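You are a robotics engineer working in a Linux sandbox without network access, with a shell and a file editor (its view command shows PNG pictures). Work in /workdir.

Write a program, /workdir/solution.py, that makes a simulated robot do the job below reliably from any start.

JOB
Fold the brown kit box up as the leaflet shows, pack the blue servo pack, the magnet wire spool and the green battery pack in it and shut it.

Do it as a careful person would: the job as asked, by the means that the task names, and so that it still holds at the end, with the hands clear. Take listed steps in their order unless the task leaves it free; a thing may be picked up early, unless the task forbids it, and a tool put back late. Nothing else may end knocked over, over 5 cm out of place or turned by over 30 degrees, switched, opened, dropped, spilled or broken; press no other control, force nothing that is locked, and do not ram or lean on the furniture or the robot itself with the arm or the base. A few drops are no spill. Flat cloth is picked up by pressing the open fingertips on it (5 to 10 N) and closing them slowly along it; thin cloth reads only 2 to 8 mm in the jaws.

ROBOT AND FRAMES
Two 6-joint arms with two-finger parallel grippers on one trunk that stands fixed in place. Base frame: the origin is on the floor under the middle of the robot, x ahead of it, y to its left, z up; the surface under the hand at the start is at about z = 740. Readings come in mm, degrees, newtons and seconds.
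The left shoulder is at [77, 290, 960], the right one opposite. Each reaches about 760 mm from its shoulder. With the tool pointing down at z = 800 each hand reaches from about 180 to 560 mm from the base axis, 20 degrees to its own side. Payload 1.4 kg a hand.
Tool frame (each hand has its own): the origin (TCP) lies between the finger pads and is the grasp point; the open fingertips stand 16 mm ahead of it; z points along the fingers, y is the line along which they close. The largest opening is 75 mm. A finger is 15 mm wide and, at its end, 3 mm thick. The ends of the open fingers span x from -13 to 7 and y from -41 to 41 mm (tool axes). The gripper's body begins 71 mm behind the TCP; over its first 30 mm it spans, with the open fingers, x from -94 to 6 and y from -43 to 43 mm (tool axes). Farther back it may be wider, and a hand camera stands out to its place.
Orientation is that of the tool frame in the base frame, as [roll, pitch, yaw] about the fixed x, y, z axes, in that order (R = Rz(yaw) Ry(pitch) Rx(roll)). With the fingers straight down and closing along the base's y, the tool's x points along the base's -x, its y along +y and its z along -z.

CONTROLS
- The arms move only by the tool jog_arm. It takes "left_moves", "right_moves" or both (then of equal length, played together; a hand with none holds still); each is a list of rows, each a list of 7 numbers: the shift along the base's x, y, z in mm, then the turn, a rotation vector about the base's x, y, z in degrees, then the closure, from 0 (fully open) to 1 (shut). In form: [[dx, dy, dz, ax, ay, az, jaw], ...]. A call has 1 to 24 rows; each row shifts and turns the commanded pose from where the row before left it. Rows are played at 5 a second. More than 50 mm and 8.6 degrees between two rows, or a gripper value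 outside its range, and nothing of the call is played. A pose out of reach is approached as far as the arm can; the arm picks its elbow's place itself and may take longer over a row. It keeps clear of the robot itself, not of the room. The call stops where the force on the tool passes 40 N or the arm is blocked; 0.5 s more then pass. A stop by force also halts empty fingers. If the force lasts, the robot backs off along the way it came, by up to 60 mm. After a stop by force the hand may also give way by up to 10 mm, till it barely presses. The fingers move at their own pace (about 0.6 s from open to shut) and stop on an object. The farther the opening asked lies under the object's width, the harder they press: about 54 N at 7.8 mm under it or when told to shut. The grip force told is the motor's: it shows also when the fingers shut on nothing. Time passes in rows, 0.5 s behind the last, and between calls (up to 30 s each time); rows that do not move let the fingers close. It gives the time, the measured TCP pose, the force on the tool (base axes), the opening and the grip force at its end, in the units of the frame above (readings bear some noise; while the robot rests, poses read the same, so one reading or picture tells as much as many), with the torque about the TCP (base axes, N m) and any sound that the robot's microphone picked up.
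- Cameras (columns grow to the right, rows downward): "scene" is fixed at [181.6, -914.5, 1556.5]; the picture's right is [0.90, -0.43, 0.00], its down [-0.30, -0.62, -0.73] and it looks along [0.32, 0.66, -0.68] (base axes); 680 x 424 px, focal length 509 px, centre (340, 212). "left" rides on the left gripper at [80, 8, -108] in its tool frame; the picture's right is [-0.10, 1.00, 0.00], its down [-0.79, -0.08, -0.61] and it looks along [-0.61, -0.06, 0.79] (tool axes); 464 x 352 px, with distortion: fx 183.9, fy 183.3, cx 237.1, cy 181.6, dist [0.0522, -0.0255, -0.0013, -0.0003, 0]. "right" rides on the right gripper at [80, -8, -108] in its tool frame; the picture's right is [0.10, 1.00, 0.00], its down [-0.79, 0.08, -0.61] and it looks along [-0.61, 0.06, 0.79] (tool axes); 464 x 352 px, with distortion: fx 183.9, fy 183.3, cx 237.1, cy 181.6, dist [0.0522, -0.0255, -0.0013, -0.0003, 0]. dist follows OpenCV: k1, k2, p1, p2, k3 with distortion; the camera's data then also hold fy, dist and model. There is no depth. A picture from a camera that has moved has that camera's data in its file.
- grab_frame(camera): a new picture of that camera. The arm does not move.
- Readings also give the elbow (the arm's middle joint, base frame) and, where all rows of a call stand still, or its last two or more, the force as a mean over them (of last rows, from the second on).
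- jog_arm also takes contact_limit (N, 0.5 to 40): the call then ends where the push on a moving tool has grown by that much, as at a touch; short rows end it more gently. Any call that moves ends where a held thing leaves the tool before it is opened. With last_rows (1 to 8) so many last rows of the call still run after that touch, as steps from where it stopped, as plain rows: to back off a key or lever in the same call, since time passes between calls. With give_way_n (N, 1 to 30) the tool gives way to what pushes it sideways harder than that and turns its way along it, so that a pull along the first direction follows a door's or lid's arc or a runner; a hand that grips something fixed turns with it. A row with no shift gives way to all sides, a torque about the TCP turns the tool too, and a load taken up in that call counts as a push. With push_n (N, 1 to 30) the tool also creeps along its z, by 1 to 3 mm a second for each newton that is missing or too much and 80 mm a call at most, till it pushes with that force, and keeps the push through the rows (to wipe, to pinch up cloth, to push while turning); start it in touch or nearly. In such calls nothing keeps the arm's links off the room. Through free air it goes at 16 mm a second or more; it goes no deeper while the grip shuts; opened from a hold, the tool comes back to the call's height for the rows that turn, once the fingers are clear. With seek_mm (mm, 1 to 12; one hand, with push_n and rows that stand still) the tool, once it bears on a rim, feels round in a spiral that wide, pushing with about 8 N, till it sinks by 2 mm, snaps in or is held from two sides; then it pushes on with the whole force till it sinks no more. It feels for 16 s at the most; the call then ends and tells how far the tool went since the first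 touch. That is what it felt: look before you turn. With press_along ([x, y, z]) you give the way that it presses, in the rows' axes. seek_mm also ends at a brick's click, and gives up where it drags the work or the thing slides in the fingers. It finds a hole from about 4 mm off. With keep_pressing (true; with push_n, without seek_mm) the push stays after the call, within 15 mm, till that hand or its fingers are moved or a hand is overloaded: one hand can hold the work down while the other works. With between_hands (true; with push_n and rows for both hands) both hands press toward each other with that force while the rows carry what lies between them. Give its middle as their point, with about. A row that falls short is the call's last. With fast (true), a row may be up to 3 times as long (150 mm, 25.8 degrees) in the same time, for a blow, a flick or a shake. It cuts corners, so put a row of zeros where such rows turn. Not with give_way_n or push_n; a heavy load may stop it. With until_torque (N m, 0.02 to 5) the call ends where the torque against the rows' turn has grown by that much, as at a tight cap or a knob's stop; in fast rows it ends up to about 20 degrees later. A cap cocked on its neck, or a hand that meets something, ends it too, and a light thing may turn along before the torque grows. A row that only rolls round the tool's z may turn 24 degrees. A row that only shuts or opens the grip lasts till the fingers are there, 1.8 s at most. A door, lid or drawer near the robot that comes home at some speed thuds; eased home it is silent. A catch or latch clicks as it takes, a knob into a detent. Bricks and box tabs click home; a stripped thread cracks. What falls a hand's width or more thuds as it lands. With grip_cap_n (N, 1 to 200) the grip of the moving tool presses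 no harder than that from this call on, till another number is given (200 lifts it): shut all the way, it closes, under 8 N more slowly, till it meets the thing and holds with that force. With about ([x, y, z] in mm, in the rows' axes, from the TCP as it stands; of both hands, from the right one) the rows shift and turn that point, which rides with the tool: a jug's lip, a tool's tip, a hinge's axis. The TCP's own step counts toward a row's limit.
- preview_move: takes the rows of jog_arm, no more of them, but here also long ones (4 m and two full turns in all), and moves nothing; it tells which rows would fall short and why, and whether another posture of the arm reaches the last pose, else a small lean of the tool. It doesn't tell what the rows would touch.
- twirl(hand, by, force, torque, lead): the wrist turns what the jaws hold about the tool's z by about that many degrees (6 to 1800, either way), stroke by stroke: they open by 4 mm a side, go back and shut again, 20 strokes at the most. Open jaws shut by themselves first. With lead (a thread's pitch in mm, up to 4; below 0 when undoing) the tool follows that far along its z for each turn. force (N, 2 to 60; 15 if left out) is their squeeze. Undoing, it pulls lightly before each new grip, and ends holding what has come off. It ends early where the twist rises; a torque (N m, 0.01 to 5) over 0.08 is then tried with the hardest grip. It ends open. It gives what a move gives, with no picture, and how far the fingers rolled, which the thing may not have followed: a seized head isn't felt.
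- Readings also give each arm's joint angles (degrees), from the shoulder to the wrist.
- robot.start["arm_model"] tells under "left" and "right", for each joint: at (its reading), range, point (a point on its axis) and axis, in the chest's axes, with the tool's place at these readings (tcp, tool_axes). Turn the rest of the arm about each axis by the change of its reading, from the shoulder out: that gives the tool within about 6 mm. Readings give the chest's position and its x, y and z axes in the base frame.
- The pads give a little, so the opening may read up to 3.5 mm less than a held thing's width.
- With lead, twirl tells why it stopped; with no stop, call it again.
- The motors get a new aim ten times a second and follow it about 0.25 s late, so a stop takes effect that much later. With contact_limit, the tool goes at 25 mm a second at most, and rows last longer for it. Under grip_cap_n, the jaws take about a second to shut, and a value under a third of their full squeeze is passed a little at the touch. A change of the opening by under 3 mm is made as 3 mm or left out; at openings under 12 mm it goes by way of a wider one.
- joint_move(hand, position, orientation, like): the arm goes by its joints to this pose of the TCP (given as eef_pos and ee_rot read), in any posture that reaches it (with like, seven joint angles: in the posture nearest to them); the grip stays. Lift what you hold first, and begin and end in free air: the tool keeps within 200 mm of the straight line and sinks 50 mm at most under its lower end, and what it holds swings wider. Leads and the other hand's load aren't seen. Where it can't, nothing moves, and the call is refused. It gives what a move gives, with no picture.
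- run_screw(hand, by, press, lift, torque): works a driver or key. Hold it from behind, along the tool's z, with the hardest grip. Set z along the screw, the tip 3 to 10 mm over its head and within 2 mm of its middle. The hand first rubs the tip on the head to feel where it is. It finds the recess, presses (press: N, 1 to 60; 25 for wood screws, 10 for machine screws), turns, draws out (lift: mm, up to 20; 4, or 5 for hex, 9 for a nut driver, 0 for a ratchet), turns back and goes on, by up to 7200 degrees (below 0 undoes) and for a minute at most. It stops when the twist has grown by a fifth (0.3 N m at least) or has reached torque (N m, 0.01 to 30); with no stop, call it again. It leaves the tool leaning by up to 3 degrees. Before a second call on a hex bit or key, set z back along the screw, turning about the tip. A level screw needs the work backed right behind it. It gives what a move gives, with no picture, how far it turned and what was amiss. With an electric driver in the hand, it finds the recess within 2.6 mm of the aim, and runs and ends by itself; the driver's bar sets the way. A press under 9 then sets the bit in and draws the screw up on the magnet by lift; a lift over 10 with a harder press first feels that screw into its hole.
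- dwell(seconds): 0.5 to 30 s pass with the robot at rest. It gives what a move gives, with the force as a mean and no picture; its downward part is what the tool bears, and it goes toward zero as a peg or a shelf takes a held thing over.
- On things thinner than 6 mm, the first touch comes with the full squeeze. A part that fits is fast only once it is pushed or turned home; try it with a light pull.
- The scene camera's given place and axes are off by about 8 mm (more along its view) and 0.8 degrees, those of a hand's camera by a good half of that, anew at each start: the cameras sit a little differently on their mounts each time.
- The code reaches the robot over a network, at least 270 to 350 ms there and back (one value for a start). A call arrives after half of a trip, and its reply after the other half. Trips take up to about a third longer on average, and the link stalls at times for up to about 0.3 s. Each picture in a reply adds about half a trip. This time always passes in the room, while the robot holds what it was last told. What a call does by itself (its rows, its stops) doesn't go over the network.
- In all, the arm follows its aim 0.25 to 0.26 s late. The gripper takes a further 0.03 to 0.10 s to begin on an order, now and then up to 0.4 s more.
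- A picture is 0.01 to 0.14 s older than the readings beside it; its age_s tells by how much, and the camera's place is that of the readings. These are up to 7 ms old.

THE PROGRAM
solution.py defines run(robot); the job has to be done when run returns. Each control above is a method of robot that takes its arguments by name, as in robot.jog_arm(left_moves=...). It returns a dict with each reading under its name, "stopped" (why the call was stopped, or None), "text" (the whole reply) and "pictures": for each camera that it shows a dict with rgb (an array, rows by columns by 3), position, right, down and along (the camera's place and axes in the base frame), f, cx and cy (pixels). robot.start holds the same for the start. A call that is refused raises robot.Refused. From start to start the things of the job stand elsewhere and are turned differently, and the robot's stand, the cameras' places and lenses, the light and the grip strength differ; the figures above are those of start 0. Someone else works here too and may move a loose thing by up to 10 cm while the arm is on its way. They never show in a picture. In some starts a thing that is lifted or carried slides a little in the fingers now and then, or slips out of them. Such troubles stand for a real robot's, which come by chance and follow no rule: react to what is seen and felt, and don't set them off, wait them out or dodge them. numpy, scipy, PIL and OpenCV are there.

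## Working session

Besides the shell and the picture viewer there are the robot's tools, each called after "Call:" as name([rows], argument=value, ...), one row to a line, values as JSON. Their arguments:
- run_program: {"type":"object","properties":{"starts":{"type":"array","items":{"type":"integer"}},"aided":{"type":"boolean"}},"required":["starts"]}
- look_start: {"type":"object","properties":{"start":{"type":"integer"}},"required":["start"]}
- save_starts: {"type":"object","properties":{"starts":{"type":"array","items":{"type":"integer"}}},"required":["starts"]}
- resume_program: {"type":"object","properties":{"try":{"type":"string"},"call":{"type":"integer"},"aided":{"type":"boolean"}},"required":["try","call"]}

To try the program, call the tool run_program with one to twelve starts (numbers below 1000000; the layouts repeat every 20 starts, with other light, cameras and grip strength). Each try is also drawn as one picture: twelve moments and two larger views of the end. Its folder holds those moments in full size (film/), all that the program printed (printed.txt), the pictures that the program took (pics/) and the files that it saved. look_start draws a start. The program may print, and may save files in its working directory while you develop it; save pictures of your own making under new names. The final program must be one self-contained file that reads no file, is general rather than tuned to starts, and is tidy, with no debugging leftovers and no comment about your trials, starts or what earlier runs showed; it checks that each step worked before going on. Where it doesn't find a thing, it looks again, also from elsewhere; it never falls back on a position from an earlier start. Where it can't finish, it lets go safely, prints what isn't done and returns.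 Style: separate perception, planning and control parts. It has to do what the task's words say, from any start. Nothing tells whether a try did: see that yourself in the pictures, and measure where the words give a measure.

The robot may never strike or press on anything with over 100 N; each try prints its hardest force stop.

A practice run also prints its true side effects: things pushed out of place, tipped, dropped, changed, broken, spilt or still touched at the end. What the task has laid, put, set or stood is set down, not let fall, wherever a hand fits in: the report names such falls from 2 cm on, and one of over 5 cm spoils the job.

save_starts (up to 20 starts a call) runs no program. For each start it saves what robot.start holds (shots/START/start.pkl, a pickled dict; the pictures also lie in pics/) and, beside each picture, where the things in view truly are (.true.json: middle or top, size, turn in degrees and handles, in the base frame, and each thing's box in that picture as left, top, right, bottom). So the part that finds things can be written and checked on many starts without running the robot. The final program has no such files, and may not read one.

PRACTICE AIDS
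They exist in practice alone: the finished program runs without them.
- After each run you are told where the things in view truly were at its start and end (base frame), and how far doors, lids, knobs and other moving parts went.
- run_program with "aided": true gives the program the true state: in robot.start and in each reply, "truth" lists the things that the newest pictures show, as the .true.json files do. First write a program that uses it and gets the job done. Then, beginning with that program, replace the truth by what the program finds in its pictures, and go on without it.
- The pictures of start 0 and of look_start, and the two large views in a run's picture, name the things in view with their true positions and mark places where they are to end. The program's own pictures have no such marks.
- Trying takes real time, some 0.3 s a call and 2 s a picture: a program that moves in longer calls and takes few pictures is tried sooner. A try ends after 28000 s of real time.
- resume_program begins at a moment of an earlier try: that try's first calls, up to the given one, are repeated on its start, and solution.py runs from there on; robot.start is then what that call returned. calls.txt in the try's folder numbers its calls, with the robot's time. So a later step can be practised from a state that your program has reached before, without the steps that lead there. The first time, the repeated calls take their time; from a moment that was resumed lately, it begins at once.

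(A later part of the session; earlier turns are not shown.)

```bash
cd /workdir; cat src/b_kin.py src/e1_room.py; sed -n 290,358p src/e2_steps.py
```

```text
# =====================================================================================================
# The arms: kinematics, compliance and the room they take up.  All of it works on stacks of poses.
# =====================================================================================================

HANDS = ("left", "right")
SHOULDER = {"left": vec(60, 300, 960), "right": vec(60, -300, 960)}
WRIST_TO_TCP = vec(44, 0, 166.25)
UPPER_ARM, FOREARM, WRIST_LINK = vec(0, 0, 264), vec(-60, 0, 245), vec(0, 0, 74)
JOINT_LOW, JOINT_HIGH = vec(-140, -88, 2, -88, -88, -118), vec(140, 118, 175, 88, 88, 118)
JOINT_STIFFNESS = vec(76, 76, 76, 13, 13, 10)       # N m / rad
JOINT_FRICTION = vec(0.25, 1.2, 0.8, 0.9, 0.55, 0.5)  # lag in degrees
FINGERTIP, HEEL = vec(4, 0, 16), vec(-93, 0, -60)
FULL_GAP = 75.0
SHELF_FRONT, SHELF_BOTTOM, SHELF_TOP = 160.0, 792.0, 864.0

# Balls that outline an arm: link (0 tool, 1 and 2 wrist, 3 forearm, 4 upper arm), centre in its axes, radius.
BALL_PAIRS = [(0, -5, 40, 29, 6), (0, 6, 51, -29, 6), (0, 1, 60, -66, 5), (0, -54, 55, -28, 3), (0, -95, 14, -101, 3),
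              (0, -52, 63, -76, 3), (0, -91, 59, -59, 5), (0, -21, 30, -23, 6), (2, -84, 20, -4, 12),
              (2, -9, 19, -71, 29), (3, -15, 27, -12, 21), (3, 63, 21, -242, 37), (3, 15, 42, -215, 40)]
BALL_SINGLES = [(0, -16, 7, -115, 17), (0, -44, -2, -92, 10), (0, 95, 2, -125, 10), (0, 39, -4, -127, 4),
                (0, 90, -4, -107, 4), (0, -89, 8, -62, 8), (1, -3, 1, 12, 30), (1, -4, -1, -15, 29), (2, 11, 0, 32, 21),
                (2, -68, 0, 11, 29), (2, -67, -1, -21, 31), (2, 0, 0, -58, 46), (2, -39, 0, -29, 31),
                (3, -13, 1, 6, 32), (3, -2, 0, -32, 43), (3, 0, 0, -89, 35), (3, 0, 0, -135, 32), (3, 0, 0, -185, 30),
                (4, 3, 0, -54, 45), (4, 2, 1, -110, 36)]
BALLS = np.vstack([BALL_PAIRS, np.multiply(BALL_PAIRS, [1, 1, -1, 1, 1]), BALL_SINGLES]).astype(float)
BEHIND_FINGERS = (BALLS[:, 0] > 0) | (BALLS[:, 3] < -50)
BALL_REACH = (BALLS[:, 4:] + BALLS[:, 4]).astype(np.float32)


class Chain:
    """The kinematics of one arm.  q are joint angles as the motors read them; the true ones differ by offsets."""

    def __init__(self, hand, offsets=0.0):
        self.hand, self.shoulder, self.offsets = hand, SHOULDER[hand], offsets

    def joints(self, position, axes):
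        return self.solve(position, axes)[0]

    def solve(self, position, axes):
        """Joint angles for TCP poses, and roughly how many mm are left to the end of the arm's range.  That ends short of
        the straight arm, where the joints' friction reads as a great force."""
        wrist = position - apply(axes, WRIST_TO_TCP) - self.shoulder
        swing = heading(wrist)
        m = turn(Z, -swing) @ axes
        pitch = np.degrees(np.arctan2(m[..., 0, 2], m[..., 2, 2])) % 360
        r = norm(wrist[..., :2]) - 20 - WRIST_LINK[2] * sin(pitch)
        z = wrist[..., 2] - WRIST_LINK[2] * cos(pitch)
        upper, fore = norm(UPPER_ARM), norm(FOREARM)
        bend = np.arccos(np.clip((r * r + z * z - upper ** 2 - fore ** 2) / (2 * upper * fore), -1, 1))
        lift = np.degrees(np.arctan2(r, z) - np.arctan2(fore * np.sin(bend), upper + fore * np.cos(bend)))
        elbow = np.degrees(bend + np.arctan2(-FOREARM[0], FOREARM[2]))
        q = np.stack([swing, lift, elbow, pitch - lift - elbow, -np.degrees(np.arcsin(np.clip(m[..., 1, 2], -1, 1))),
                      np.degrees(np.arctan2(m[..., 1, 0], m[..., 1, 1]))], -1) - self.offsets
        stretch = np.interp(upper + fore - np.hypot(r, z), (-500, 0, 8, 24, 500), (-500, -16, -10, 14, 500))
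        return q, np.minimum(stretch, joint_room(q))

    def links(self, q):
        """Places and axes of the six joints' links, from the shoulder out."""
        q = q + self.offsets
        axes = [turn(Z, q[..., 0])]
        for axis, k in ((Y, 1), (Y, 2), (Y, 3), (X, 4), (Z, 5)):
            axes.append(axes[-1] @ turn(axis, q[..., k]))
        places = [self.shoulder + 0 * q[..., :3]]
        for link, offset in zip(axes, (20 * X, UPPER_ARM, FOREARM, WRIST_LINK, ZERO)):
            places.append(places[-1] + apply(link, offset))
        return places, axes

    def tcp(self, q):
        places, axes = self.links(q)
        return places[5] + apply(axes[5], WRIST_TO_TCP), axes[5]

    def deflection(self, q, point, force, torque=ZERO):
        """How far the joints' aim has to lie beyond q for the hand to push with this force at this place."""
        places, axes = self.links(q)
        torques = [np.sum(link[..., k] * (np.cross(point - place, force) + torque), -1)
                   for place, link, k in zip(places, axes, (2, 1, 1, 1, 0, 2))]
        return np.degrees(np.stack(torques, -1) / 1000 / JOINT_STIFFNESS)

    def balls(self, q):
        places, axes = self.links(q)
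        origins = np.stack([places[5] + apply(axes[5], WRIST_TO_TCP), places[4], places[4], places[3], places[2]], -2)
        link = BALLS[:, 0].astype(int)
        return origins[..., link, :] + apply(np.stack(axes[:0:-1], -3)[..., link, :, :], BALLS[:, 1:4])


def joint_room(q):
    return 2 * np.minimum(q - JOINT_LOW, JOINT_HIGH - q).min(-1)


def read_pose(reading, hand):
    return vec(*reading[hand + "_eef_pos"]), Rotation.from_euler("xyz", reading[hand + "_ee_rot"], degrees=True).as_matrix()


def room_to_shelf(centres):
    ahead = np.maximum(centres[..., 0] - SHELF_FRONT, -20)
    beside = np.maximum(centres[..., 2] - SHELF_TOP, SHELF_BOTTOM - centres[..., 2])
    gap = np.where(beside > 0, np.hypot(np.maximum(ahead, 0), beside), np.maximum(ahead, beside))
    return (gap - BALLS[:, 4]).min(-1)


def room_between(a, b):
    """Between the balls of two arms; their last centimetre counts threefold."""
    a, b = ((centres - SHOULDER["left"]).astype(np.float32) for centres in (a, b))
    square = (a * a).sum(-1)[..., :, None] + (b * b).sum(-1)[..., None, :] - 2 * a @ np.swapaxes(b, -1, -2)
    gap = (np.sqrt(np.abs(square)) - BALL_REACH).min((-1, -2))
    return np.minimum(gap - 8, 3 * (gap - 10))


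# =====================================================================================================
# Planning: room for the arms
# =====================================================================================================

HOVER = 72.0           # height at which a fingertip clears the walls
AMPLE_ROOM, FAIR_ROOM, LEAST_ROOM = 24.0, 10.0, -12.0
MOST_LEAD = 110.0      # the robot takes an aim much farther from the tool than this for a blocked arm
REST = {"left": (vec(290, 345, 925), tool_axes(0)), "right": (vec(290, -345, 925), tool_axes(0))}
NOTHING = np.zeros((0, 3))


def other_hand(hand):
    return "left" if hand == "right" else "right"


@dataclass
class Site:
    """The arms, the frame in which poses are given, and what is in the way."""
    chains: dict
    frame: Frame
    slabs: list


@dataclass
class Pose:
    """A point of the hand at a place, where it pushes with a force.  load outlines a part between the jaws."""
    place: np.ndarray
    axes: np.ndarray
    point: np.ndarray
    gap: float = 0.0
    force: np.ndarray = None
    load: np.ndarray = None

    @property
    def push(self):
        return ZERO if self.force is None else self.force

    def raised(self, height):
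        return Pose(self.place * vec(1, 1, 0) + height * Z, self.axes, self.point, self.gap)

    def backed(self, way):
        """Drawn back along the fingers."""
        return Pose(self.place - way * self.axes[..., 2], self.axes, self.point, self.gap)

    def tool(self, frame):
        """The TCP's pose in the base frame."""
        return frame.to_base(self.place - apply(self.axes, self.point)), frame.axes @ self.axes

    def moved(self, old, new):
        """This pose of the old frame, given in the new one."""
        return Pose(new.from_base(old.to_base(self.place)), turn(Z, old.yaw - new.yaw) @ self.axes, self.point, self.gap)


@dataclass
class Stance:
    """A hand, the values chosen for its step, the room that is left, and the balls that its arm passes through."""
    hand: str
    values: tuple
    room: float
    balls: np.ndarray


class Step:
    """Something that a hand does.  poses(kind, *values) lists poses that it passes through; each value has a range
    (least, best, most, the room that it is worth to stay at the best)."""
    hands, kinds, ranges = HANDS, (0, 180), ()

    def poses(self, kind, *values):
        raise NotImplementedError

    def obstacles(self, frame):
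        """What only gets in the way while the step lasts."""
        return []

    def cost(self, values):
        low, best, high, worth = vec(*self.ranges).T
        return (worth * ((values - best) / np.maximum(high - best, best - low)) ** 2).sum(-1)


def finger_point(axes, direction, gap):
    """The tip (tool frame) of the finger that stands on this side of the hand."""
    side = np.sign(np.sum(axes[..., 1] * direction, -1))
    return FINGERTIP + side[..., None] * Y * gap / 2


def finger_outline(gap):
    """Points on the wedge-shaped fingers, in the tool frame; the first two are their tips."""
    return vec(*[FINGERTIP + side * (gap / 2 + 2) * Y for side in (-1, 1)],
               *[(7 - share * 1.15 * h, side * (gap / 2 + back * (3 + 0.36 * h)), 16 - h)
                 for share, step in ((0, 14), (0.5, 14), (1, 4)) for h in range(14, 87, step) for side in (-1, 1) for back in (0, 1)])


def room_to_slabs(slabs, points, radii=0.0):
    return reduce(np.minimum, [(slab.room(points) - radii).min(-1) for slab in slabs], np.full(points.shape[:-2], 99.0))


def arm_clearance(slabs, position, axes, outline, balls):
    """How far an arm and the outline of its hand stay from the slabs and, but for the fingertips, from the table."""
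    points = np.concatenate([position[..., None, :] + outline @ np.swapaxes(axes, -1, -2), balls[..., BEHIND_FINGERS, :]], -2)
    radii = np.r_[np.zeros(len(outline)), BALLS[BEHIND_FINGERS, 4]]
    return np.minimum(room_to_slabs(slabs, points, radii), (points[..., 2] - radii - TABLE_Z)[..., 2:].min(-1))


def assess(site, hand, pose):
    """The room that a pose leaves, and the balls that outline the arm as it is aimed and as it stands."""
    chain, (position, axes) = site.chains[hand], pose.tool(site.frame)
    q, reach = chain.solve(position, axes)
    aim = q + chain.deflection(q, site.frame.to_base(pose.place), apply(site.frame.axes, pose.push))
    balls = chain.balls(np.stack([aim, q]))
    clearance = arm_clearance(site.slabs, position, axes, finger_outline(pose.gap), balls[1])
    if pose.load is not None:
        clearance = np.minimum(clearance, room_to_slabs(site.slabs, site.frame.to_base(pose.load)))
    lead = norm(chain.tcp(aim)[0] - position)
    rooms = [reach + 10, joint_room(aim), *room_to_shelf(balls), AMPLE_ROOM + (MOST_LEAD - 15 - lead) / 4, 12 + 2 * clearance]
    return np.min(rooms, 0), balls


def room_for(site, step, hand, kind, values, avoid=()):
    """The room that a step leaves for a stack of values; avoid lists the other arm's balls in its poses."""
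    rooms, balls = zip(*[assess(site, hand, pose) for pose in step.poses(kind, *values.T)])
    rooms += tuple(room_between(own, other[:, None]).min(0) for own in balls for other in avoid)
    return np.minimum(reduce(np.minimum, rooms), AMPLE_ROOM)


def choose(site, step, hands=None, avoid=()):
    """The stance that suits a step best."""
    site = Site(site.chains, site.frame, site.slabs + step.obstacles(site.frame))
    low, _, high, _ = vec(*step.ranges).T
    options = [(*search(lambda values: room_for(site, step, hand, kind, values, avoid) - step.cost(values), low, high, 20 + 20 * len(low)),
                hand, kind) for hand in hands or step.hands for kind in step.kinds]
    found, _, hand, kind = max(options, key=lambda option: option[1])
    values = (kind, *map(np.asarray, found))
    return Stance(hand, values, room_for(site, step, hand, kind, found[None], avoid)[0],
                  np.array([assess(site, hand, pose)[1] for pose in step.poses(*values)]))


def rate_stations(site, steps, stations):
    """How well the worst of some steps could be done with the box at each station (x, y, yaw)."""
    site = Site(site.chains, station_frame(stations), site.slabs)
    merits = [np.full(len(stations), AMPLE_ROOM)]
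    for step in steps:
        low, _, high, _ = vec(*step.ranges).T
        shares = np.stack([np.arange(12) / 11, (np.arange(12) * 0.382 + 0.5) % 1], -1)
        values = low + (high - low) * shares[:, ::-1][:, -len(low):]
        merits.append(np.max([room_for(site, step, hand, kind, values) - step.cost(values)
                              for hand in step.hands for kind in step.kinds], (0, 2)))
    return np.min(merits, 0)


def station_frame(stations):
    return Frame((stations * vec(1, 1, 0) + TABLE_Z * Z)[..., None, :], stations[..., 2:])


def choose_station(site, outline, steps, later=()):
    """A frame to which the box can be slid, with more room for steps and if it may be for later ones; None if
    it is best left where it is."""
    here = np.r_[site.frame.origin[:2], site.frame.yaw][None]

    def free(stations, count):
        path = site.frame.toward(station_frame(stations), vec(0, 0.25, 0.5, 0.75, 1)[:, None, None])
        rooms = np.array([room_to_slabs([slab], path.to_base(outline)) for slab in site.slabs])
        return stations[((rooms.min(1) > np.minimum(rooms[:, 0], 2) - 3) & (rooms[:, -1] > 2)).all(0)][:count]

    def merit(stations):
        way = site.frame.apart(station_frame(stations))[:, 0]
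        return rate_stations(site, steps, stations) + 0.3 * np.maximum(rate_stations(site, later, stations), -10) - way / 80

    if rate_stations(site, steps, here)[0] >= FAIR_ROOM:
        return None
    random = np.random.default_rng(0)
    stations = np.vstack([here, free(random.uniform((280, -130, -25), (440, 160, 35), (4000, 3)), 70)])
    best = stations[np.argsort(-merit(stations))[:5]]
    stations = np.vstack([here, best, free(best[random.integers(len(best), size=300)] + random.normal(size=(300, 3)) * (10, 14, 4), 45)])
    merits = merit(stations)
    x, y, yaw = stations[merits.argmax()]
    return Frame(vec(x, y, TABLE_Z), yaw) if merits.max() > merits[0] + 3 else None


def plan_route(site, hand, start, goal, other, outline):
    """Postures that lead from start to goal, over the slabs and around the other arm's balls; None if there are
    none.  outline holds the points of the fingers and of what they carry."""
    chain, lifts = site.chains[hand], np.arange(0, 170, 12.0)
    rest = chain.joints(*REST[hand])
    routes = []
    for via in ([], [(start + goal + 2 * rest) / 4], [np.r_[(goal + rest)[:3] / 2, goal[3:]]], [rest]):
        corners = [start, *via, goal]
        position, axes = chain.tcp(np.vstack([np.linspace(a, b, 14, endpoint=False) for a, b in zip(corners, corners[1:])] + [goal]))
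        way = np.r_[0, np.cumsum(norm(np.diff(position, axis=0)))]
        q, reach = chain.solve(position + scaled(Z, lifts)[:, None], axes)
        balls = chain.balls(q)
        clearance = arm_clearance(site.slabs, position + scaled(Z, lifts)[:, None], axes, outline, balls)
        wanted = 4 + 14 * ramp(np.minimum(way, way[-1] - way), 10, 70)
        rooms = np.min([reach + 18, room_between(balls, other), room_to_shelf(balls) + 4, 12 + 2 * (clearance - wanted)], 0)
        needed = lifts[np.minimum(rooms, 12).argmax(0)]
        lift = (needed - 0.8 * np.maximum(np.abs(way - way[:, None]) - 15, 0)).max(1)
        room = rooms[np.searchsorted(lifts, lift - 1), np.arange(len(way))][2:-2].min()
        routes.append((min(room, 12) - way[-1] / 300, room, np.vstack([chain.joints(position + scaled(Z, lift), axes), goal])))
        if room >= 12:
            break
    _, room, route = max(routes, key=lambda option: option[0])
    return route if room > LEAST_ROOM else None


def viewpoints(site, hand, spot, other):
    """Poses from which a hand's camera can look at a spot."""
    poses = [Pose(spot * vec(1, 1, 0) + apply(turn(Z, yaw), vec(-back, 0, height)), tool_axes(yaw), FINGERTIP, FULL_GAP)
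             for yaw in range(-140, 141, 40) for back, height in ((0, 105), (80, 125), (60, 205))]
    rated = [(pose, *assess(site, hand, pose)) for pose in poses]
    return [pose for pose, room, balls in rated if min(room - 8, room_between(balls[1], other) + 4) > FAIR_ROOM]
    """A stroke on the back wall, the lid and its flap, which rest at these angles.  The angle of a pose is the sum of
    the first two folds; the back wall stops at a right angle."""
    wall: float
    lid: float
    flap: float
    hands, ranges = ("right",), ((-35, 0, 35, 4), (-20, 0, 20, 8))

    @property
    def start(self):
        return self.wall + self.lid

    @staticmethod
    def radial(angle):
        return vec(0, -cos(angle), sin(angle))

    @staticmethod
    def normal(angle):
        return vec(0, sin(angle), cos(angle))

    def corner(self, angle):
        """The flap's crease.  The lid's own crease takes more of the turn once it has been bent."""
        wall = min(self.wall + np.interp(self.lid, (8, 30), (0.86, 0.64)) * (angle - self.start), 90)
        return vec(0, -74.5, CARD / 2) + 49.2 * self.radial(wall) + 139 * self.radial(angle)

    @staticmethod
    def hand(values, tip, side, lean, gap, force=None):
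        """With the tip of its finger on this side along y at a place; for side 0, with the middle between the tips."""
        facing, slide, roll = values
        axes = turn(-X, lean) @ turn(Y, roll) @ tool_axes(facing)
        return Pose(tip + scaled(X, slide), axes, finger_point(axes, side * Y, gap), gap, force)


class Lifting(Lid):
    """The creased flap is taken between the jaws and bent past square, so that it can be tucked in later with little
    force.  It is pulled as it rises, so that the back wall folds, not the lid."""
    end, lean = 66.0, 24.0

    def pose(self, values, angle, lean):
        force = self.normal(angle) + 3 * self.radial(angle) if angle > self.start else -2 * Z
        return self.hand(values, self.corner(angle) + 16 * self.normal(lean), 0, lean, 0, force)

    def astride(self, values):
        overhang = 40 * cos(self.start + self.flap)
        return self.hand(values, self.corner(self.start) + 14 * Z - (overhang / 2 + 4) * Y, 0, 0, abs(overhang) + 28)

    def poses(self, *values):
        return [self.astride(values).raised(HOVER), self.pose(values, self.start, self.lean), self.pose(values, self.end, self.lean)]


class Pushing(Lid):
    """The shut fingers get under the lifted lid and push it until the back wall is square."""
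    end = 101.0

    def pose(self, values, angle, clear=0.0):
        lean = np.interp(angle, (15, 45, 110), (-54, -40, -36))
        slope = max(angle, 110 + lean)
        tip = self.corner(angle) - 22 * self.radial(slope) - (CARD + clear) * self.normal(slope)
        return self.hand(values, np.maximum(tip, (0, -np.inf, 10)), -1, lean, 0, 1.5 * self.normal(angle) * (clear == 0))

    def ready(self, values):
        return self.pose(values, self.start, 24)

    def path(self, values):
        return [self.pose(values, angle) for angle in np.linspace(self.start, self.end, int(abs(self.end - self.start) / 4) + 2)]

    def poses(self, *values):
        return [self.ready(values).backed(40).raised(self.corner(self.start)[2] + 50), self.ready(values), self.pose(values, self.end)]
```

```bash
cd /workdir; cat src/f1_ctrl.py; cat dev/hook.py; cat runs/081_start12/out.txt | tail -60
```

```text
# =====================================================================================================
# Control: soft arms that are steered by a place and a force
# =====================================================================================================

SHORTFALL_LIMIT = 15.0


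class Stopped(Exception):
    """The robot ended a move early or could not follow it."""


class Arm:
    """Collects the rows of one arm.  Places, axes and forces are given in self.frame, the box frame as this
    arm's own camera last saw it.  The aim is set off from the goal by what friction and the force take."""

    def __init__(self, rig, chain):
        self.rig, self.chain, self.hand, self.nominal = rig, chain, chain.hand, Chain(chain.hand)
        self.frame, self.point, self.gap = BASE, FINGERTIP, FULL_GAP
        self.load = NOTHING
        self.lag_up, self.lag_down = JOINT_FRICTION.copy(), -JOINT_FRICTION
        self.take_up()
        self.unsure = True

    def take_up(self, command=None):
        """Start anew from the measured pose.  The command is the robot's commanded pose, in its own reckoning."""
        self.q = self.read_joints()
        self.position, self.axes = self.chain.tcp(self.q)
        self.command = command or read_pose(self.rig.reading, self.hand)
        self.lag = self.nominal.joints(*self.command) - self.q
        self.force, self.torque, self.rows, self.unsure = ZERO, ZERO, [], False
        self.aim = (*self.command, self.closure)

    def read_joints(self):
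        return self.nominal.joints(*read_pose(self.rig.reading, self.hand))

    def measured(self):
        return self.chain.tcp(self.read_joints())

    @property
    def balls(self):
        return self.chain.balls(self.q)

    @property
    def outlines(self):
        """Its balls as the arm is meant to stand, as it stands and as it is aimed."""
        return self.chain.balls(np.stack([self.q, self.read_joints(), self.nominal.joints(*self.command)])[:, None])

    @property
    def tip(self):
        position, axes = self.measured()
        return self.frame.from_base(position + axes @ self.point)

    @property
    def attitude(self):
        return self.frame.axes.T @ self.measured()[1]

    @property
    def goal(self):
        return self.frame.from_base(self.position + self.axes @ self.point)

    @property
    def width(self):
        return self.rig.reading[self.hand + "_gripper_width"]

    @property
    def closure(self):
        return 1.0 if len(self.load) else np.clip(1 - self.gap / FULL_GAP, 0, 1)

    @property
    def felt(self):
        return self.frame.axes.T @ vec(*self.rig.reading[self.hand + "_contact_force"])

    def move(self, place=None, axes=None, force=None, gap=None, point=None, torque=None, rows=None, step=25.0):
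        """Take the working point straight to a place while all else (the torque is in N mm) changes evenly."""
        start = (self.position + self.axes @ self.point, self.force, self.torque, self.point, self.gap)
        end = (None if place is None else self.frame.to_base(place), None if force is None else self.frame.axes @ force,
               None if torque is None else self.frame.axes @ torque, point, gap)
        change = [0 * a if b is None else b - a for a, b in zip(start, end)]
        axes0, spin = self.axes, ZERO if axes is None else turn_of(self.frame.axes @ axes @ self.axes.T)
        rows = rows or int(np.ceil(max(norm(change[0]) / step, norm(spin) / 6, norm(change[1]) / 8, 1)))
        for share in np.arange(1, rows + 1) / rows:
            place, self.force, self.torque, self.point, self.gap = (a + share * b for a, b in zip(start, change))
            self.axes = turn(spin, share) @ axes0
            self.position = place - self.axes @ self.point
            self.add_row(self.chain.joints(self.position, self.axes))
        return self

    def go(self, pose, **options):
        return self.move(pose.place, pose.axes, **{"force": pose.push, "gap": pose.gap, "point": pose.point, **options})

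    def jaws(self, gap):
        """From the next row on, ask for this opening."""
        self.gap = float(np.clip(gap, 0, FULL_GAP))
        return self

    def shift(self, way, **options):
        return self.move(self.goal + way, **options)

    def glide(self, route):
        """Pass through postures at an even pace."""
        route = np.vstack([self.q, route])
        steps = np.maximum(norm(np.diff(self.chain.tcp(route)[0], axis=0)) / 32, np.abs(np.diff(route, axis=0)).max(-1) / 7.5)
        way = np.r_[0, np.cumsum(steps + 1e-6)]
        for along in np.linspace(0, way[-1], int(way[-1]) + 2)[1:]:
            self.add_row(vec(*[np.interp(along, way, joint) for joint in route.T]))
        self.position, self.axes = self.chain.tcp(self.q)
        return self

    def wait(self, rows):
        return self.move(rows=rows)

    def add_row(self, q):
        self.lag = np.clip(self.lag + 6 * (q - self.q), self.lag_down, self.lag_up)
        self.q = q
        push = self.chain.deflection(q, self.position + self.axes @ self.point, self.force, self.torque)
        lead = norm(self.chain.tcp(q + self.lag + push)[0] - self.chain.tcp(q)[0])
        self.aim = (*self.nominal.tcp(q + self.lag + push * min(1, MOST_LEAD / (lead + 1))), self.closure)
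        self.rows.append(self.aim)

    def learn_friction(self):
        """After a free move, fit the allowance for friction and sag to where the joints came to rest.  A greater miss
        than they can cause means that the robot's command isn't what it is taken to be."""
        self.unsure = norm(self.tip - self.goal) > SHORTFALL_LIMIT
        if self.unsure:
            return
        lag = self.q + self.lag - self.read_joints()
        up, down = self.lag >= self.lag_up - 1e-6, self.lag <= self.lag_down + 1e-6
        miss = np.clip(np.where(up, lag - self.lag_up, np.where(down, lag - self.lag_down, 0)), -1, 1)
        self.lag_down = self.lag_down + np.where(down, 0.7, 0.25) * miss
        self.lag_up = np.maximum(self.lag_up + np.where(up, 0.7, 0.25) * miss, self.lag_down + 0.2)


class Rig:
    """The two arms and their link to the robot."""

    def __init__(self, robot, chains):
        self.robot, self.reading, self.clicks = robot, robot.start, 0
        self.arms = {hand: Arm(self, chain) for hand, chain in chains.items()}

    def __getitem__(self, hand):
        return self.arms[hand]

    def call(self, control, **arguments):
        try:
            self.reading = control(**arguments)
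        except self.robot.Refused as refusal:
            for arm in self.arms.values():
                arm.unsure = True
            raise Stopped(str(refusal)) from refusal
        self.clicks += str(self.reading.get("heard")).count("click")

    def play(self, settle=False, **options):
        """Send the collected rows; with settle, the arms end at rest in free air."""
        arms = [arm for arm in self.arms.values() if arm.rows]
        count = max([len(arm.rows) + 2 * settle for arm in arms], default=0)
        aims = [{arm.hand: arm.rows[min(k, len(arm.rows) - 1)] for arm in arms} for k in range(count)]
        for arm in arms:
            arm.rows = []
        while aims:
            moves, reached = self.cut_rows(aims)
            self.call(self.robot.jog_arm, **{hand + "_moves": rows for hand, rows in moves.items()}, **options)
            aims = self.after_stop(aims, reached) if self.reading["stopped"] else aims[reached[-1] + 1:]
            for arm in arms:
                self.check_reach(arm)
        for arm in arms:
            if settle and not arm.force.any() and not arm.unsure:
                arm.learn_friction()

    def after_stop(self, aims, reached):
        """A stop sets the commands of both arms back to where they stand.  Card that slips along the fingers makes
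        the robot stop as if it had lost a thing; for that case, this gives the aims that are still to be sent."""
        stop = self.reading["stopped"]
        if "left the tool" not in stop or any(len(arm.load) for arm in self.arms.values()):
            for arm in self.arms.values():
                arm.take_up()
            raise Stopped(stop)
        for arm in self.arms.values():
            arm.command = read_pose(self.reading, arm.hand)
        row = re.search(r"row (\d+)", stop)
        standing = {hand: arm.aim for hand, arm in self.arms.items()}
        return [{**standing, **aim} for aim in aims[reached[int(row.group(1)) - 1 if row else -1]:]]

    def cut_rows(self, aims):
        """The rows of one call, and for each row the number of the aim that it leads to."""
        moves, reached = {hand: [] for hand in aims[0]}, []
        for k, aim in enumerate(aims):
            steps = {hand: (position - self[hand].command[0], turn_of(axes @ self[hand].command[1].T), closure)
                     for hand, (position, axes, closure) in aim.items()}
            parts = int(np.ceil(max(1, *[max(norm(way) / 49, norm(spin) / 8.5) for way, spin, _ in steps.values()])))
            if len(reached) + parts > 24:
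                break
            reached += [k] * parts
            for hand, (way, spin, closure) in steps.items():
                moves[hand] += [[float(v) for v in (*way / parts, *spin / parts, closure)]] * parts
                self[hand].command = aim[hand][:2]
        return moves, reached

    def check_reach(self, arm):
        notes = [str(note) for key, note in self.reading.items() if key.startswith(arm.hand + " hand out of reach")]
        if notes:
            arm.unsure = True
            if max(map(float, re.findall(r"short by ([\d.]+) mm", notes[0])), default=0) > SHORTFALL_LIMIT:
                raise Stopped("the %s hand fell short: %s" % (arm.hand, notes[0]))

    def pin_command(self, arm):
        """Make the robot's commanded pose known again; the arm has to be in free air."""
        position, axes = read_pose(self.reading, arm.hand)
        position = position + 5 * Z
        orientation = Rotation.from_matrix(axes).as_euler("xyz", degrees=True)
        self.call(self.robot.joint_move, hand=arm.hand, position=position.tolist(), orientation=orientation.tolist())
        arm.take_up((position, axes))

    def travel(self, arm, pose, slabs):
        """Carry a hand through free air to a pose in its frame, over the slabs and around the other arm."""
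        if arm.unsure:
            self.pin_command(arm)
        goal, reach = arm.chain.solve(*pose.tool(arm.frame))
        site = Site({arm.hand: arm.chain}, arm.frame, slabs)
        outline = np.vstack([finger_outline(pose.gap), arm.load])
        route = plan_route(site, arm.hand, arm.q, goal, self[other_hand(arm.hand)].balls, outline)
        if reach < LEAST_ROOM - 10 or route is None:
            raise Stopped("the %s hand finds no way to its place" % arm.hand)
        arm.point, arm.gap = pose.point, pose.gap
        arm.glide(route)
        self.play(settle=True)
        if arm.unsure:
            self.pin_command(arm)
            arm.glide(goal)
            self.play(settle=True)
"""development wrapper: builds the program from src/, logs, and compares with the truth"""
import sys,glob,pickle,time,traceback
exec(''.join(open(f).read() for f in sorted(glob.glob('/workdir/src/*.py'))))
np.set_printoptions(precision=1,suppress=True,linewidth=220)
def tname(n):
    n=n.replace('brown kit box','').strip()
    return {'':'floor','lid flap':'flap'}.get(n,n.replace('left','far').replace('right','near').replace('lid wing','wing'))
SHORT=dict(zip(PANEL_NAMES,'floor fw wt iw bw lid flap fs ffe fbe fwg ns nfe nbe nwg'.split()))
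TIME_UP=1400
class TimeUp(BaseException): pass
class Spy:
    def __init__(s,robot):
        s.robot=robot; s.start=robot.start; s.Refused=robot.Refused; s.T={}; s.log=[]; s.n=0; s.time=0; s.take('start',{},robot.start)
    def take(s,k,kw,r):
        s.seen={tname(t['name']):t for t in r.get('truth',[])}; s.T.update(s.seen); s.log.append((k,kw,r)); s.time=r.get('time_s',s.time)
        ex=[(a,v) for a,v in r.items() if not any(a.endswith(x) for x in ['_pos','_rot','_force','_torque','_width',' angles','_elbow','position','axes',' force']) and a not in ('text','truth','pictures','time_s','arm_model') and v is not None and 'joints allow' not in a and 'so far' not in a and 'left the tool' not in str(v)]
        if ex and k in('jog_arm','joint_move','dwell') and not r.get('stopped'): P('NOTE',str(ex)[:130])
        return r
    def __getattr__(s,k):
        def f(**kw):
            if s.time>TIME_UP: raise TimeUp()
            s.n+=1; return s.take(k,kw,getattr(s.robot,k)(**kw))
        return f
    def frame(s):
        b=s.T.get('floor'); return b and Frame(vec(*b['centre'][:2],740),wrap(b['yaw']+180))
SPY=JOB=None; VERBOSE=set(); STACK=[]; BASEN=0
def P(*a): print('%d/%.0f'%(SPY.n+BASEN,SPY.time) if SPY else '',*a)
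def F(f): return '(%.0f,%.0f,%.0f)'%(*f.origin[:2],f.yaw)
def truth(names=None): return ' '.join('%s=%.0f'%(SHORT[n],t['now']) for n,t in SPY.seen.items() if 'now' in t and abs(t['now'])>1.5 and (names is None or n in names))
def tpart(p,inbox):
    t=SPY.T.get(p.name)
    if not t: return ''
    f=Frame(vec(*t['centre']),t.get('yaw',0)); return F(SPY.frame().relative(f) if inbox else f)+('' if t['centre'][2]<758 else 'z%.0f'%t['centre'][2])
def patch_(cls,name,after=None,before=None):
    f=getattr(cls,name) if cls else globals()[name]
    def g(*a,**k):
        ctx=before(*a,**k) if before else None; STACK.append(name); t=time.process_time()
        try: r=f(*a,**k)
        finally: STACK.pop()
        if after: after(r,ctx,time.process_time()-t,*a,**k)
        return r
    setattr(cls,name,g) if cls else globals().__setitem__(name,g)
def _see(r,d0,t,w,hand):
    s=LAST[0]; tf=SPY.frame(); tr=lambda n:SPY.seen.get(n,{}).get('now')
    folds=' '.join('%s %.0f%s(%.0f)'%(SHORT[n],w.angles[k],'' if tr(n) is None else '/%.0f'%tr(n),w.doubts[k]) for k,n in enumerate(PANEL_NAMES) if d0[k]>KNOWN or (tr(n) is not None and abs(tr(n)-w.angles[k])>7))
    P(' see',hand[0],'m%.2f/%.0f'%(s.match,s.support),'NONE' if r is None else F(w.frame)+' z%+.0f'%(r.origin[2]-740),'T'+F(tf) if tf else '',folds)
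LAST=[None]
patch_(BoxFit,'solve',lambda r,*a,**k:LAST.__setitem__(0,r if LAST[0] is None or r.match>=LAST[0].match else LAST[0]))
patch_(Watch,'see_box',_see,lambda w,h:(LAST.__setitem__(0,None),w.doubts.copy())[1])
patch_(Watch,'survey',lambda r,c,t,w,*a:P('survey',r,F(w.frame),'T'+F(SPY.frame()) if SPY.frame() else '',[(p.name[:4],F(f)) for p,f in w.places.items()],[c.offsets for c in w.chains.values()],'%.0fs'%t))
patch_(Watch,'see_parts',lambda r,c,t,w,h,ps:P(' parts',h[0],' '.join('%s %s T%s'%(p.name[:4],(F(w.packed[p])+'in' if p in w.packed else F(r[p])) if p in r else '-',tpart(p,p in w.packed)) for p in ps)))
patch_(None,'choose_station',lambda r,c,t,site,o,steps,later=():r and P('station',F(site.frame),'->',F(r),'%.0f>%.0f'%tuple(rate_stations(site,steps,vec(*[(*f.origin[:2],f.yaw) for f in (site.frame,r)]))),'%.0fs'%t))
CH=[None]
patch_(None,'choose',lambda r,*a,**k:CH.__setitem__(0,r)); patch_(None,'plan_carry',lambda r,*a,**k:CH.__setitem__(0,r[1]))
patch_(Job,'let_go',None,lambda j:P('LETGO'))
def _stroke(name):
    def before(h,arm,*a):
        st=CH[0]; P(name.upper(),getattr(getattr(a[0],'crease',a[0]),'panel',getattr(a[0],'name','')) if a else '',arm.hand[0],' '.join('%.0f'%v if np.ndim(v)==0 and not isinstance(v,tuple) else str([getattr(u,'panel',np.round(u) if isinstance(u,float) else u) for u in v]).replace('np.float64','') for v in st.values) if st else '','room %.0f'%st.room if st else '',*['%.0f'%x for x in a[2:] if isinstance(x,(float,bool,np.bool_,int))])
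    patch_(Hands,name,None,before)
for n in vars(Hands).copy():
    if n not in('withdraw','push_lid','let_go','plant','follow') and n[0]!='_': _stroke(n)
def _play(r,arms,t,rig,*a,**k):
    if VERBOSE&set(STACK) and 'travel' not in STACK:
        for x in arms: P('    %s g%s e%s F%s w%.0f/%.0f'%(x.hand[0],x.goal.round(0),(x.tip-x.goal).round(0),x.felt.round(0),x.width,x.gap),truth(WATCHED))
WATCHED=None
patch_(Rig,'play',_play,lambda rig,*a,**k:[x for x in rig.arms.values() if x.rows]); patch_(Rig,'travel')
def snapshot(tag):
    w,rig=JOB.watch,JOB.rig; rb=w.robot; w.robot=rig.robot=None
    import copy
    st=dict(n=SPY.n+BASEN,T=SPY.T,cams={h:(c.chain.offsets,c.mount.place,c.mount.axes,c.stated.place,c.stated.axes) for h,c in w.cameras.items()},pal={h:vars(p) for h,p in w.palettes.items()},
        frame=vars(w.frame),drift=w.drift,angles=w.angles.copy(),doubts=w.doubts.copy(),clutter=w.clutter[0].distance<0,places={p.name:vars(f) for p,f in w.places.items()},packed={p.name:vars(f) for p,f in w.packed.items()},
        arms={h:dict(lag_up=a.lag_up,lag_down=a.lag_down,command=a.command,gap=a.gap,rest=a in JOB.resting) for h,a in rig.arms.items()},reading={k:v for k,v in rig.reading.items() if k!='pictures'},
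        latest={h:{k:v for k,v in vars(p).items() if k!='eye'} for h,p in w.latest.items()})
    w.robot=rig.robot=rb; pickle.dump(st,open('snap_%s.pkl'%tag,'wb')); P('== snapshot',tag)
def restore(robot,path):
    global BASEN
    st=pickle.load(open(path,'rb')); BASEN=st['n']; SPY.T={**st['T'],**SPY.T}
    HandCamera.__init__=lambda s,hand,start:(setattr(s,'hand',hand),setattr(s,'chain',Chain(hand,st['cams'][hand][0])),setattr(s,'mount',Eye(*st['cams'][hand][1:3])),setattr(s,'stated',Eye(*st['cams'][hand][3:])))[0]
    robot.start={**st['reading'],**robot.start}; job=Job(robot); w=job.watch
    w.palettes={h:Palette(**p) for h,p in st['pal'].items()}; w.frame=Frame(**st['frame']); w.drift,w.angles,w.doubts=st['drift'],st['angles'],st['doubts']; w.clutter=[Slab(st['clutter'],CLUTTER_HEIGHT)]
    w.places={p:Frame(**st['places'][p.name]) for p in PARTS if p.name in st['places']}
    w.packed={p:Frame(**st['packed'][p.name]) for p in PARTS if p.name in st.get('packed',{})}
    for h,d in st['latest'].items(): w.latest[h]=p=Picture.__new__(Picture); vars(p).update(d)
    for h,d in st['arms'].items():
        a=job.rig[h]; a.take_up(d['command']); a.lag_up,a.lag_down,a.gap=d['lag_up'],d['lag_down'],d['gap']; a.frame=w.frame
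        if d['rest']: job.resting.add(a)
    return job
def steps_from(job,first=0,last=99):
    for k,st in list(enumerate(job.steps()))[first:last]:
        try: job.persist(*st[1:]); job.rest(*job.holding)
        except Failed as e:
            P('FAILED',st[0],e); job.let_go()
            if k<3: raise
        snapshot(str(k))
    job.rest(*job.rig.arms.values()); SPY.grab_frame(camera='scene')
_Stopped=Stopped.__init__
def _st(s,*a): _Stopped(s,*a); P('STOP',str(a)[:110])
Stopped.__init__=_st
def wrapped(f,snap=None):
    def run(robot):
        global SPY,JOB
        sys.stdout=open('out.txt','w',buffering=1); SPY=Spy(robot)
        try: JOB=restore(SPY,snap(robot) if callable(snap) else snap) if snap else Job(SPY); f(JOB)
        except (Stopped,Failed,TimeUp) as e: P('ABORT',repr(e)[:300])
        except Exception: P('CRASH',traceback.format_exc()[-1500:])
        finally:
            P('end',truth(),'cpu %.0f'%time.process_time()); pickle.dump(SPY.log,open('log.pkl','wb'))
    return run
patch_(Hands,'plant',lambda r,n,t,h,arm,p,v:P('  plant want %.0f aim %.0f got %.0f n%d F%s'%(p.inside,*r,SPY.n-n,arm.felt.round(0))),lambda *a:SPY.n)

def find_snap(pattern):
    def f(robot):
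        c=[(abs(pickle.load(open(p,'rb'))['reading']['time_s']-robot.start.get('time_s',0))+norm(vec(*pickle.load(open(p,'rb'))['reading']['left_eef_pos'])-robot.start.get('left_eef_pos',0))/50,p) for p in glob.glob('/workdir/runs/'+pattern)]
        d,p=min(c); print('snap',p,d,list(robot.start)); open('base.txt','w').write(str(pickle.load(open(p,'rb'))['n'])); open('snapfrom.txt','w').write(p); return p
    return f

NT={}
def lim(n,k):
    def f(*a):
        NT[n]=NT.get(n,0)+1
        if NT[n]>k: raise Failed('enough')
    patch_(Hands,n,None,f)
465/1080 station (271,96,25) -> (281,21,18) 7>24 1s
469/1090  see l m0.93/107 (274,93,26) z+2 T(282,96,27) 
469/1090 TOW  l ['far side', (90.0), 180] -0 0 room 24
472/1101  see l m0.95/120 (281,21,18) z+4 T(290,26,19) 
475/1109  see r m0.99/136 (279,24,18) z+2 T(290,26,19) 
477/1113  see r m0.94/83 (274,20,18) z-1 T(290,26,19) 
486/1131 A0 (153, 46, 14, 75) e [2. 1.] w75 G0 flap 60 lid 64 bw 90 box (-0,-1,0)
487/1133 A (153, 50, 24, 75) e [6. 4.] w75 G0 flap 60 lid 63 bw 90 box (-0,-1,0)
488/1135 A (153, 50, 25, 69) e [6. 4.] w68 G0 flap 60 lid 63 bw 90 box (-0,-1,0)
489/1137 A (153, 50, 27, 63) e [7. 4.] w62 G0 flap 65 lid 64 bw 90 box (-0,-1,0)
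490/1139 A (153, 50, 29, 58) e [9. 3.] w59 G0 flap 68 lid 65 bw 90 box (-0,-1,0)
491/1141 A (153, 50, 31, 53) e [10.  4.] w52 G0 flap 73 lid 66 bw 89 box (-0,-1,0)
492/1142 A (153, 50, 32, 49) e [11.  4.] w49 G0 flap 74 lid 69 bw 87 box (-0,-1,0)
494/1145 Ax (153, 50, 24, 75) e [ 4. -1.] w75 G0 flap 61 lid 66 bw 90 box (-0,-1,0)
495/1147 B0 (153, 44, 14, 75) e [4. 0.] w75 G0 flap 60 lid 65 bw 90 box (-0,-1,0)
496/1148 B (153, 48, 27, 75) e [5. 3.] w75 G0 flap 60 lid 64 bw 89 box (1,-1,0)
497/1151 B (153, 48, 27, 68) e [5. 3.] w67 G0 flap 60 lid 64 bw 90 box (1,-1,0)
498/1152 B (153, 48, 27, 62) e [7. 2.] w62 G0 flap 61 lid 66 bw 90 box (1,-1,0)
499/1154 B (153, 48, 27, 57) e [8. 1.] w56 G0 flap 62 lid 68 bw 90 box (1,-1,0)
500/1156 B (153, 48, 27, 52) e [11.  1.] w53 G0 flap 64 lid 68 bw 90 box (1,-1,0)
501/1158 B (153, 48, 27, 48) e [12.  0.] w47 G1 flap 66 lid 70 bw 88 box (1,-1,0)
503/1160 Bx (153, 48, 19, 75) e [3. 0.] w75 G0 flap 60 lid 65 bw 90 box (1,-1,0)
504/1163 C0 (153, 41, 14, 75) e [6. 1.] w75 G0 flap 60 lid 65 bw 90 box (1,-1,0)
505/1164 C (153, 45, 30, 75) e [7. 3.] w75 G0 flap 60 lid 66 bw 89 box (1,-1,0)
506/1166 C (153, 45, 33, 69) e [6. 3.] w69 G1 flap 61 lid 66 bw 89 box (1,-1,0)
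507/1168 C (153, 45, 36, 63) e [8. 3.] w63 G0 flap 65 lid 66 bw 89 box (1,-1,0)
508/1169 C (153, 45, 39, 58) e [10.  2.] w60 G0 flap 69 lid 68 bw 88 box (1,-1,0)
509/1171 C (153, 45, 41, 54) e [10.  3.] w54 G0 flap 73 lid 70 bw 86 box (1,-1,0)
510/1172 C (153, 45, 43, 50) e [12.  2.] w51 G0 flap 74 lid 72 bw 85 box (1,-1,0)
512/1175 Cx (153, 45, 35, 75) e [ 4. -2.] w75 G0 flap 61 lid 68 bw 90 box (-1,-3,0)
513/1177 D0 (153, 36, 14, 75) e [4. 1.] w75 G0 flap 60 lid 65 bw 90 box (-1,-3,0)
514/1179 D (153, 40, 38, 75) e [7. 2.] w75 G0 flap 60 lid 68 bw 88 box (-1,-3,0)
515/1181 D (153, 41, 41, 68) e [5. 3.] w67 G0 flap 60 lid 67 bw 88 box (-1,-3,0)
517/1184 D (153, 42, 45, 62) e [1. 8.] w62 G4 flap 74 lid 68 bw 84 box (-1,-3,0)
518/1185 D (153, 42, 49, 57) e [15.  4.] w61 G26 flap 73 lid 62 bw 90 box (16,2,-1)
519/1187 D (153, 42, 53, 53) e [10.  4.] w58 G38 flap 79 lid 68 bw 84 box (17,3,-1)
520/1188 D (153, 42, 55, 50) e [8. 7.] w56 G37 flap 85 lid 67 bw 84 box (18,2,-1)
522/1191 Dx (153, 42, 47, 75) e [ 3. -7.] w75 G0 flap 60 lid 69 bw 90 box (10,-1,0)
523/1193 Z0 (153, 41, 14, 75) e [-25.  19.] w75 G0 flap 57 lid 55 bw 81 box (11,1,-1)
524/1194 Z (153, 45, 30, 75) e [-6. 11.] w75 G0 flap 58 lid 61 bw 85 box (12,1,-2)
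526/1198 Z (153, 45, 33, 69) e [-8. 12.] w70 G8 flap 70 lid 62 bw 82 box (13,2,-2)
527/1200 Z (153, 45, 36, 63) e [-11.  15.] w64 G8 flap 83 lid 60 bw 82 box (14,1,-2)
528/1201 Z (153, 45, 39, 58) e [-14.  17.] w59 G9 flap 94 lid 59 bw 81 box (14,1,-2)
529/1203 Z (153, 45, 41, 54) e [-15.  19.] w56 G10 flap 100 lid 58 bw 81 box (14,1,-2)
531/1206 Z (157, 45, 40, 53) e [3. 4.] w54 G1 flap 100 lid 71 bw 85 box (22,4,-2)
532/1208 Z (161, 45, 39, 53) e [15.  1.] w53 G1 flap 91 lid 73 bw 89 box (31,10,-3)
533/1210 Z (164, 45, 38, 53) e [20.  5.] w54 G2 flap 90 lid 73 bw 90 box (38,13,-3)
535/1212 S (166, 45, 36, 53) e [32.  7.] w54 G5 flap 85 lid 75 bw 88 box (57,24,-3)
536/1213 S (166, 45, 34, 49) e [29.  8.] w50 G6 flap 88 lid 76 bw 87 box (56,24,-3)
537/1215 S (166, 45, 32, 45) e [18. -4.] w46 G1 flap 92 lid 84 bw 87 box (39,13,0)
539/1217 P (168, 45, 22, 48) e [ 6. -9.] w49 G0 flap 90 lid 88 bw 87 box (29,6,2)
540/1219 P (172, 45, 10, 52) e [ 1. -8.] w51 G0 flap 88 lid 92 bw 87 box (28,5,2)
541/1220 P (176, 45, -4, 58) e [-4. -7.] w58 G1 flap 85 lid 95 bw 88 box (27,8,1)
542/1222 P (180, 45, -6, 58) e [-3. -2.] w58 G0 flap 85 lid 95 bw 88 box (27,8,1)
543/1224 P (180, 45, -6, 58) e [-3. -3.] w58 G0 flap 85 lid 95 bw 88 box (27,8,1)
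544/1225 off 84.7 95.0 87.6
545/1229 off 84.7 95.0 87.6
548/1232  see r m0.94/172 (304,41,19) z+1 T(313,42,20) bw 89/88(2) lid 86/95(2) flap 90/85(0)
548/1232 == snapshot 9
550/1238 end wt=86 fw=89 iw=94 flap=85 nfe=90 fs=90 cpu 19
```

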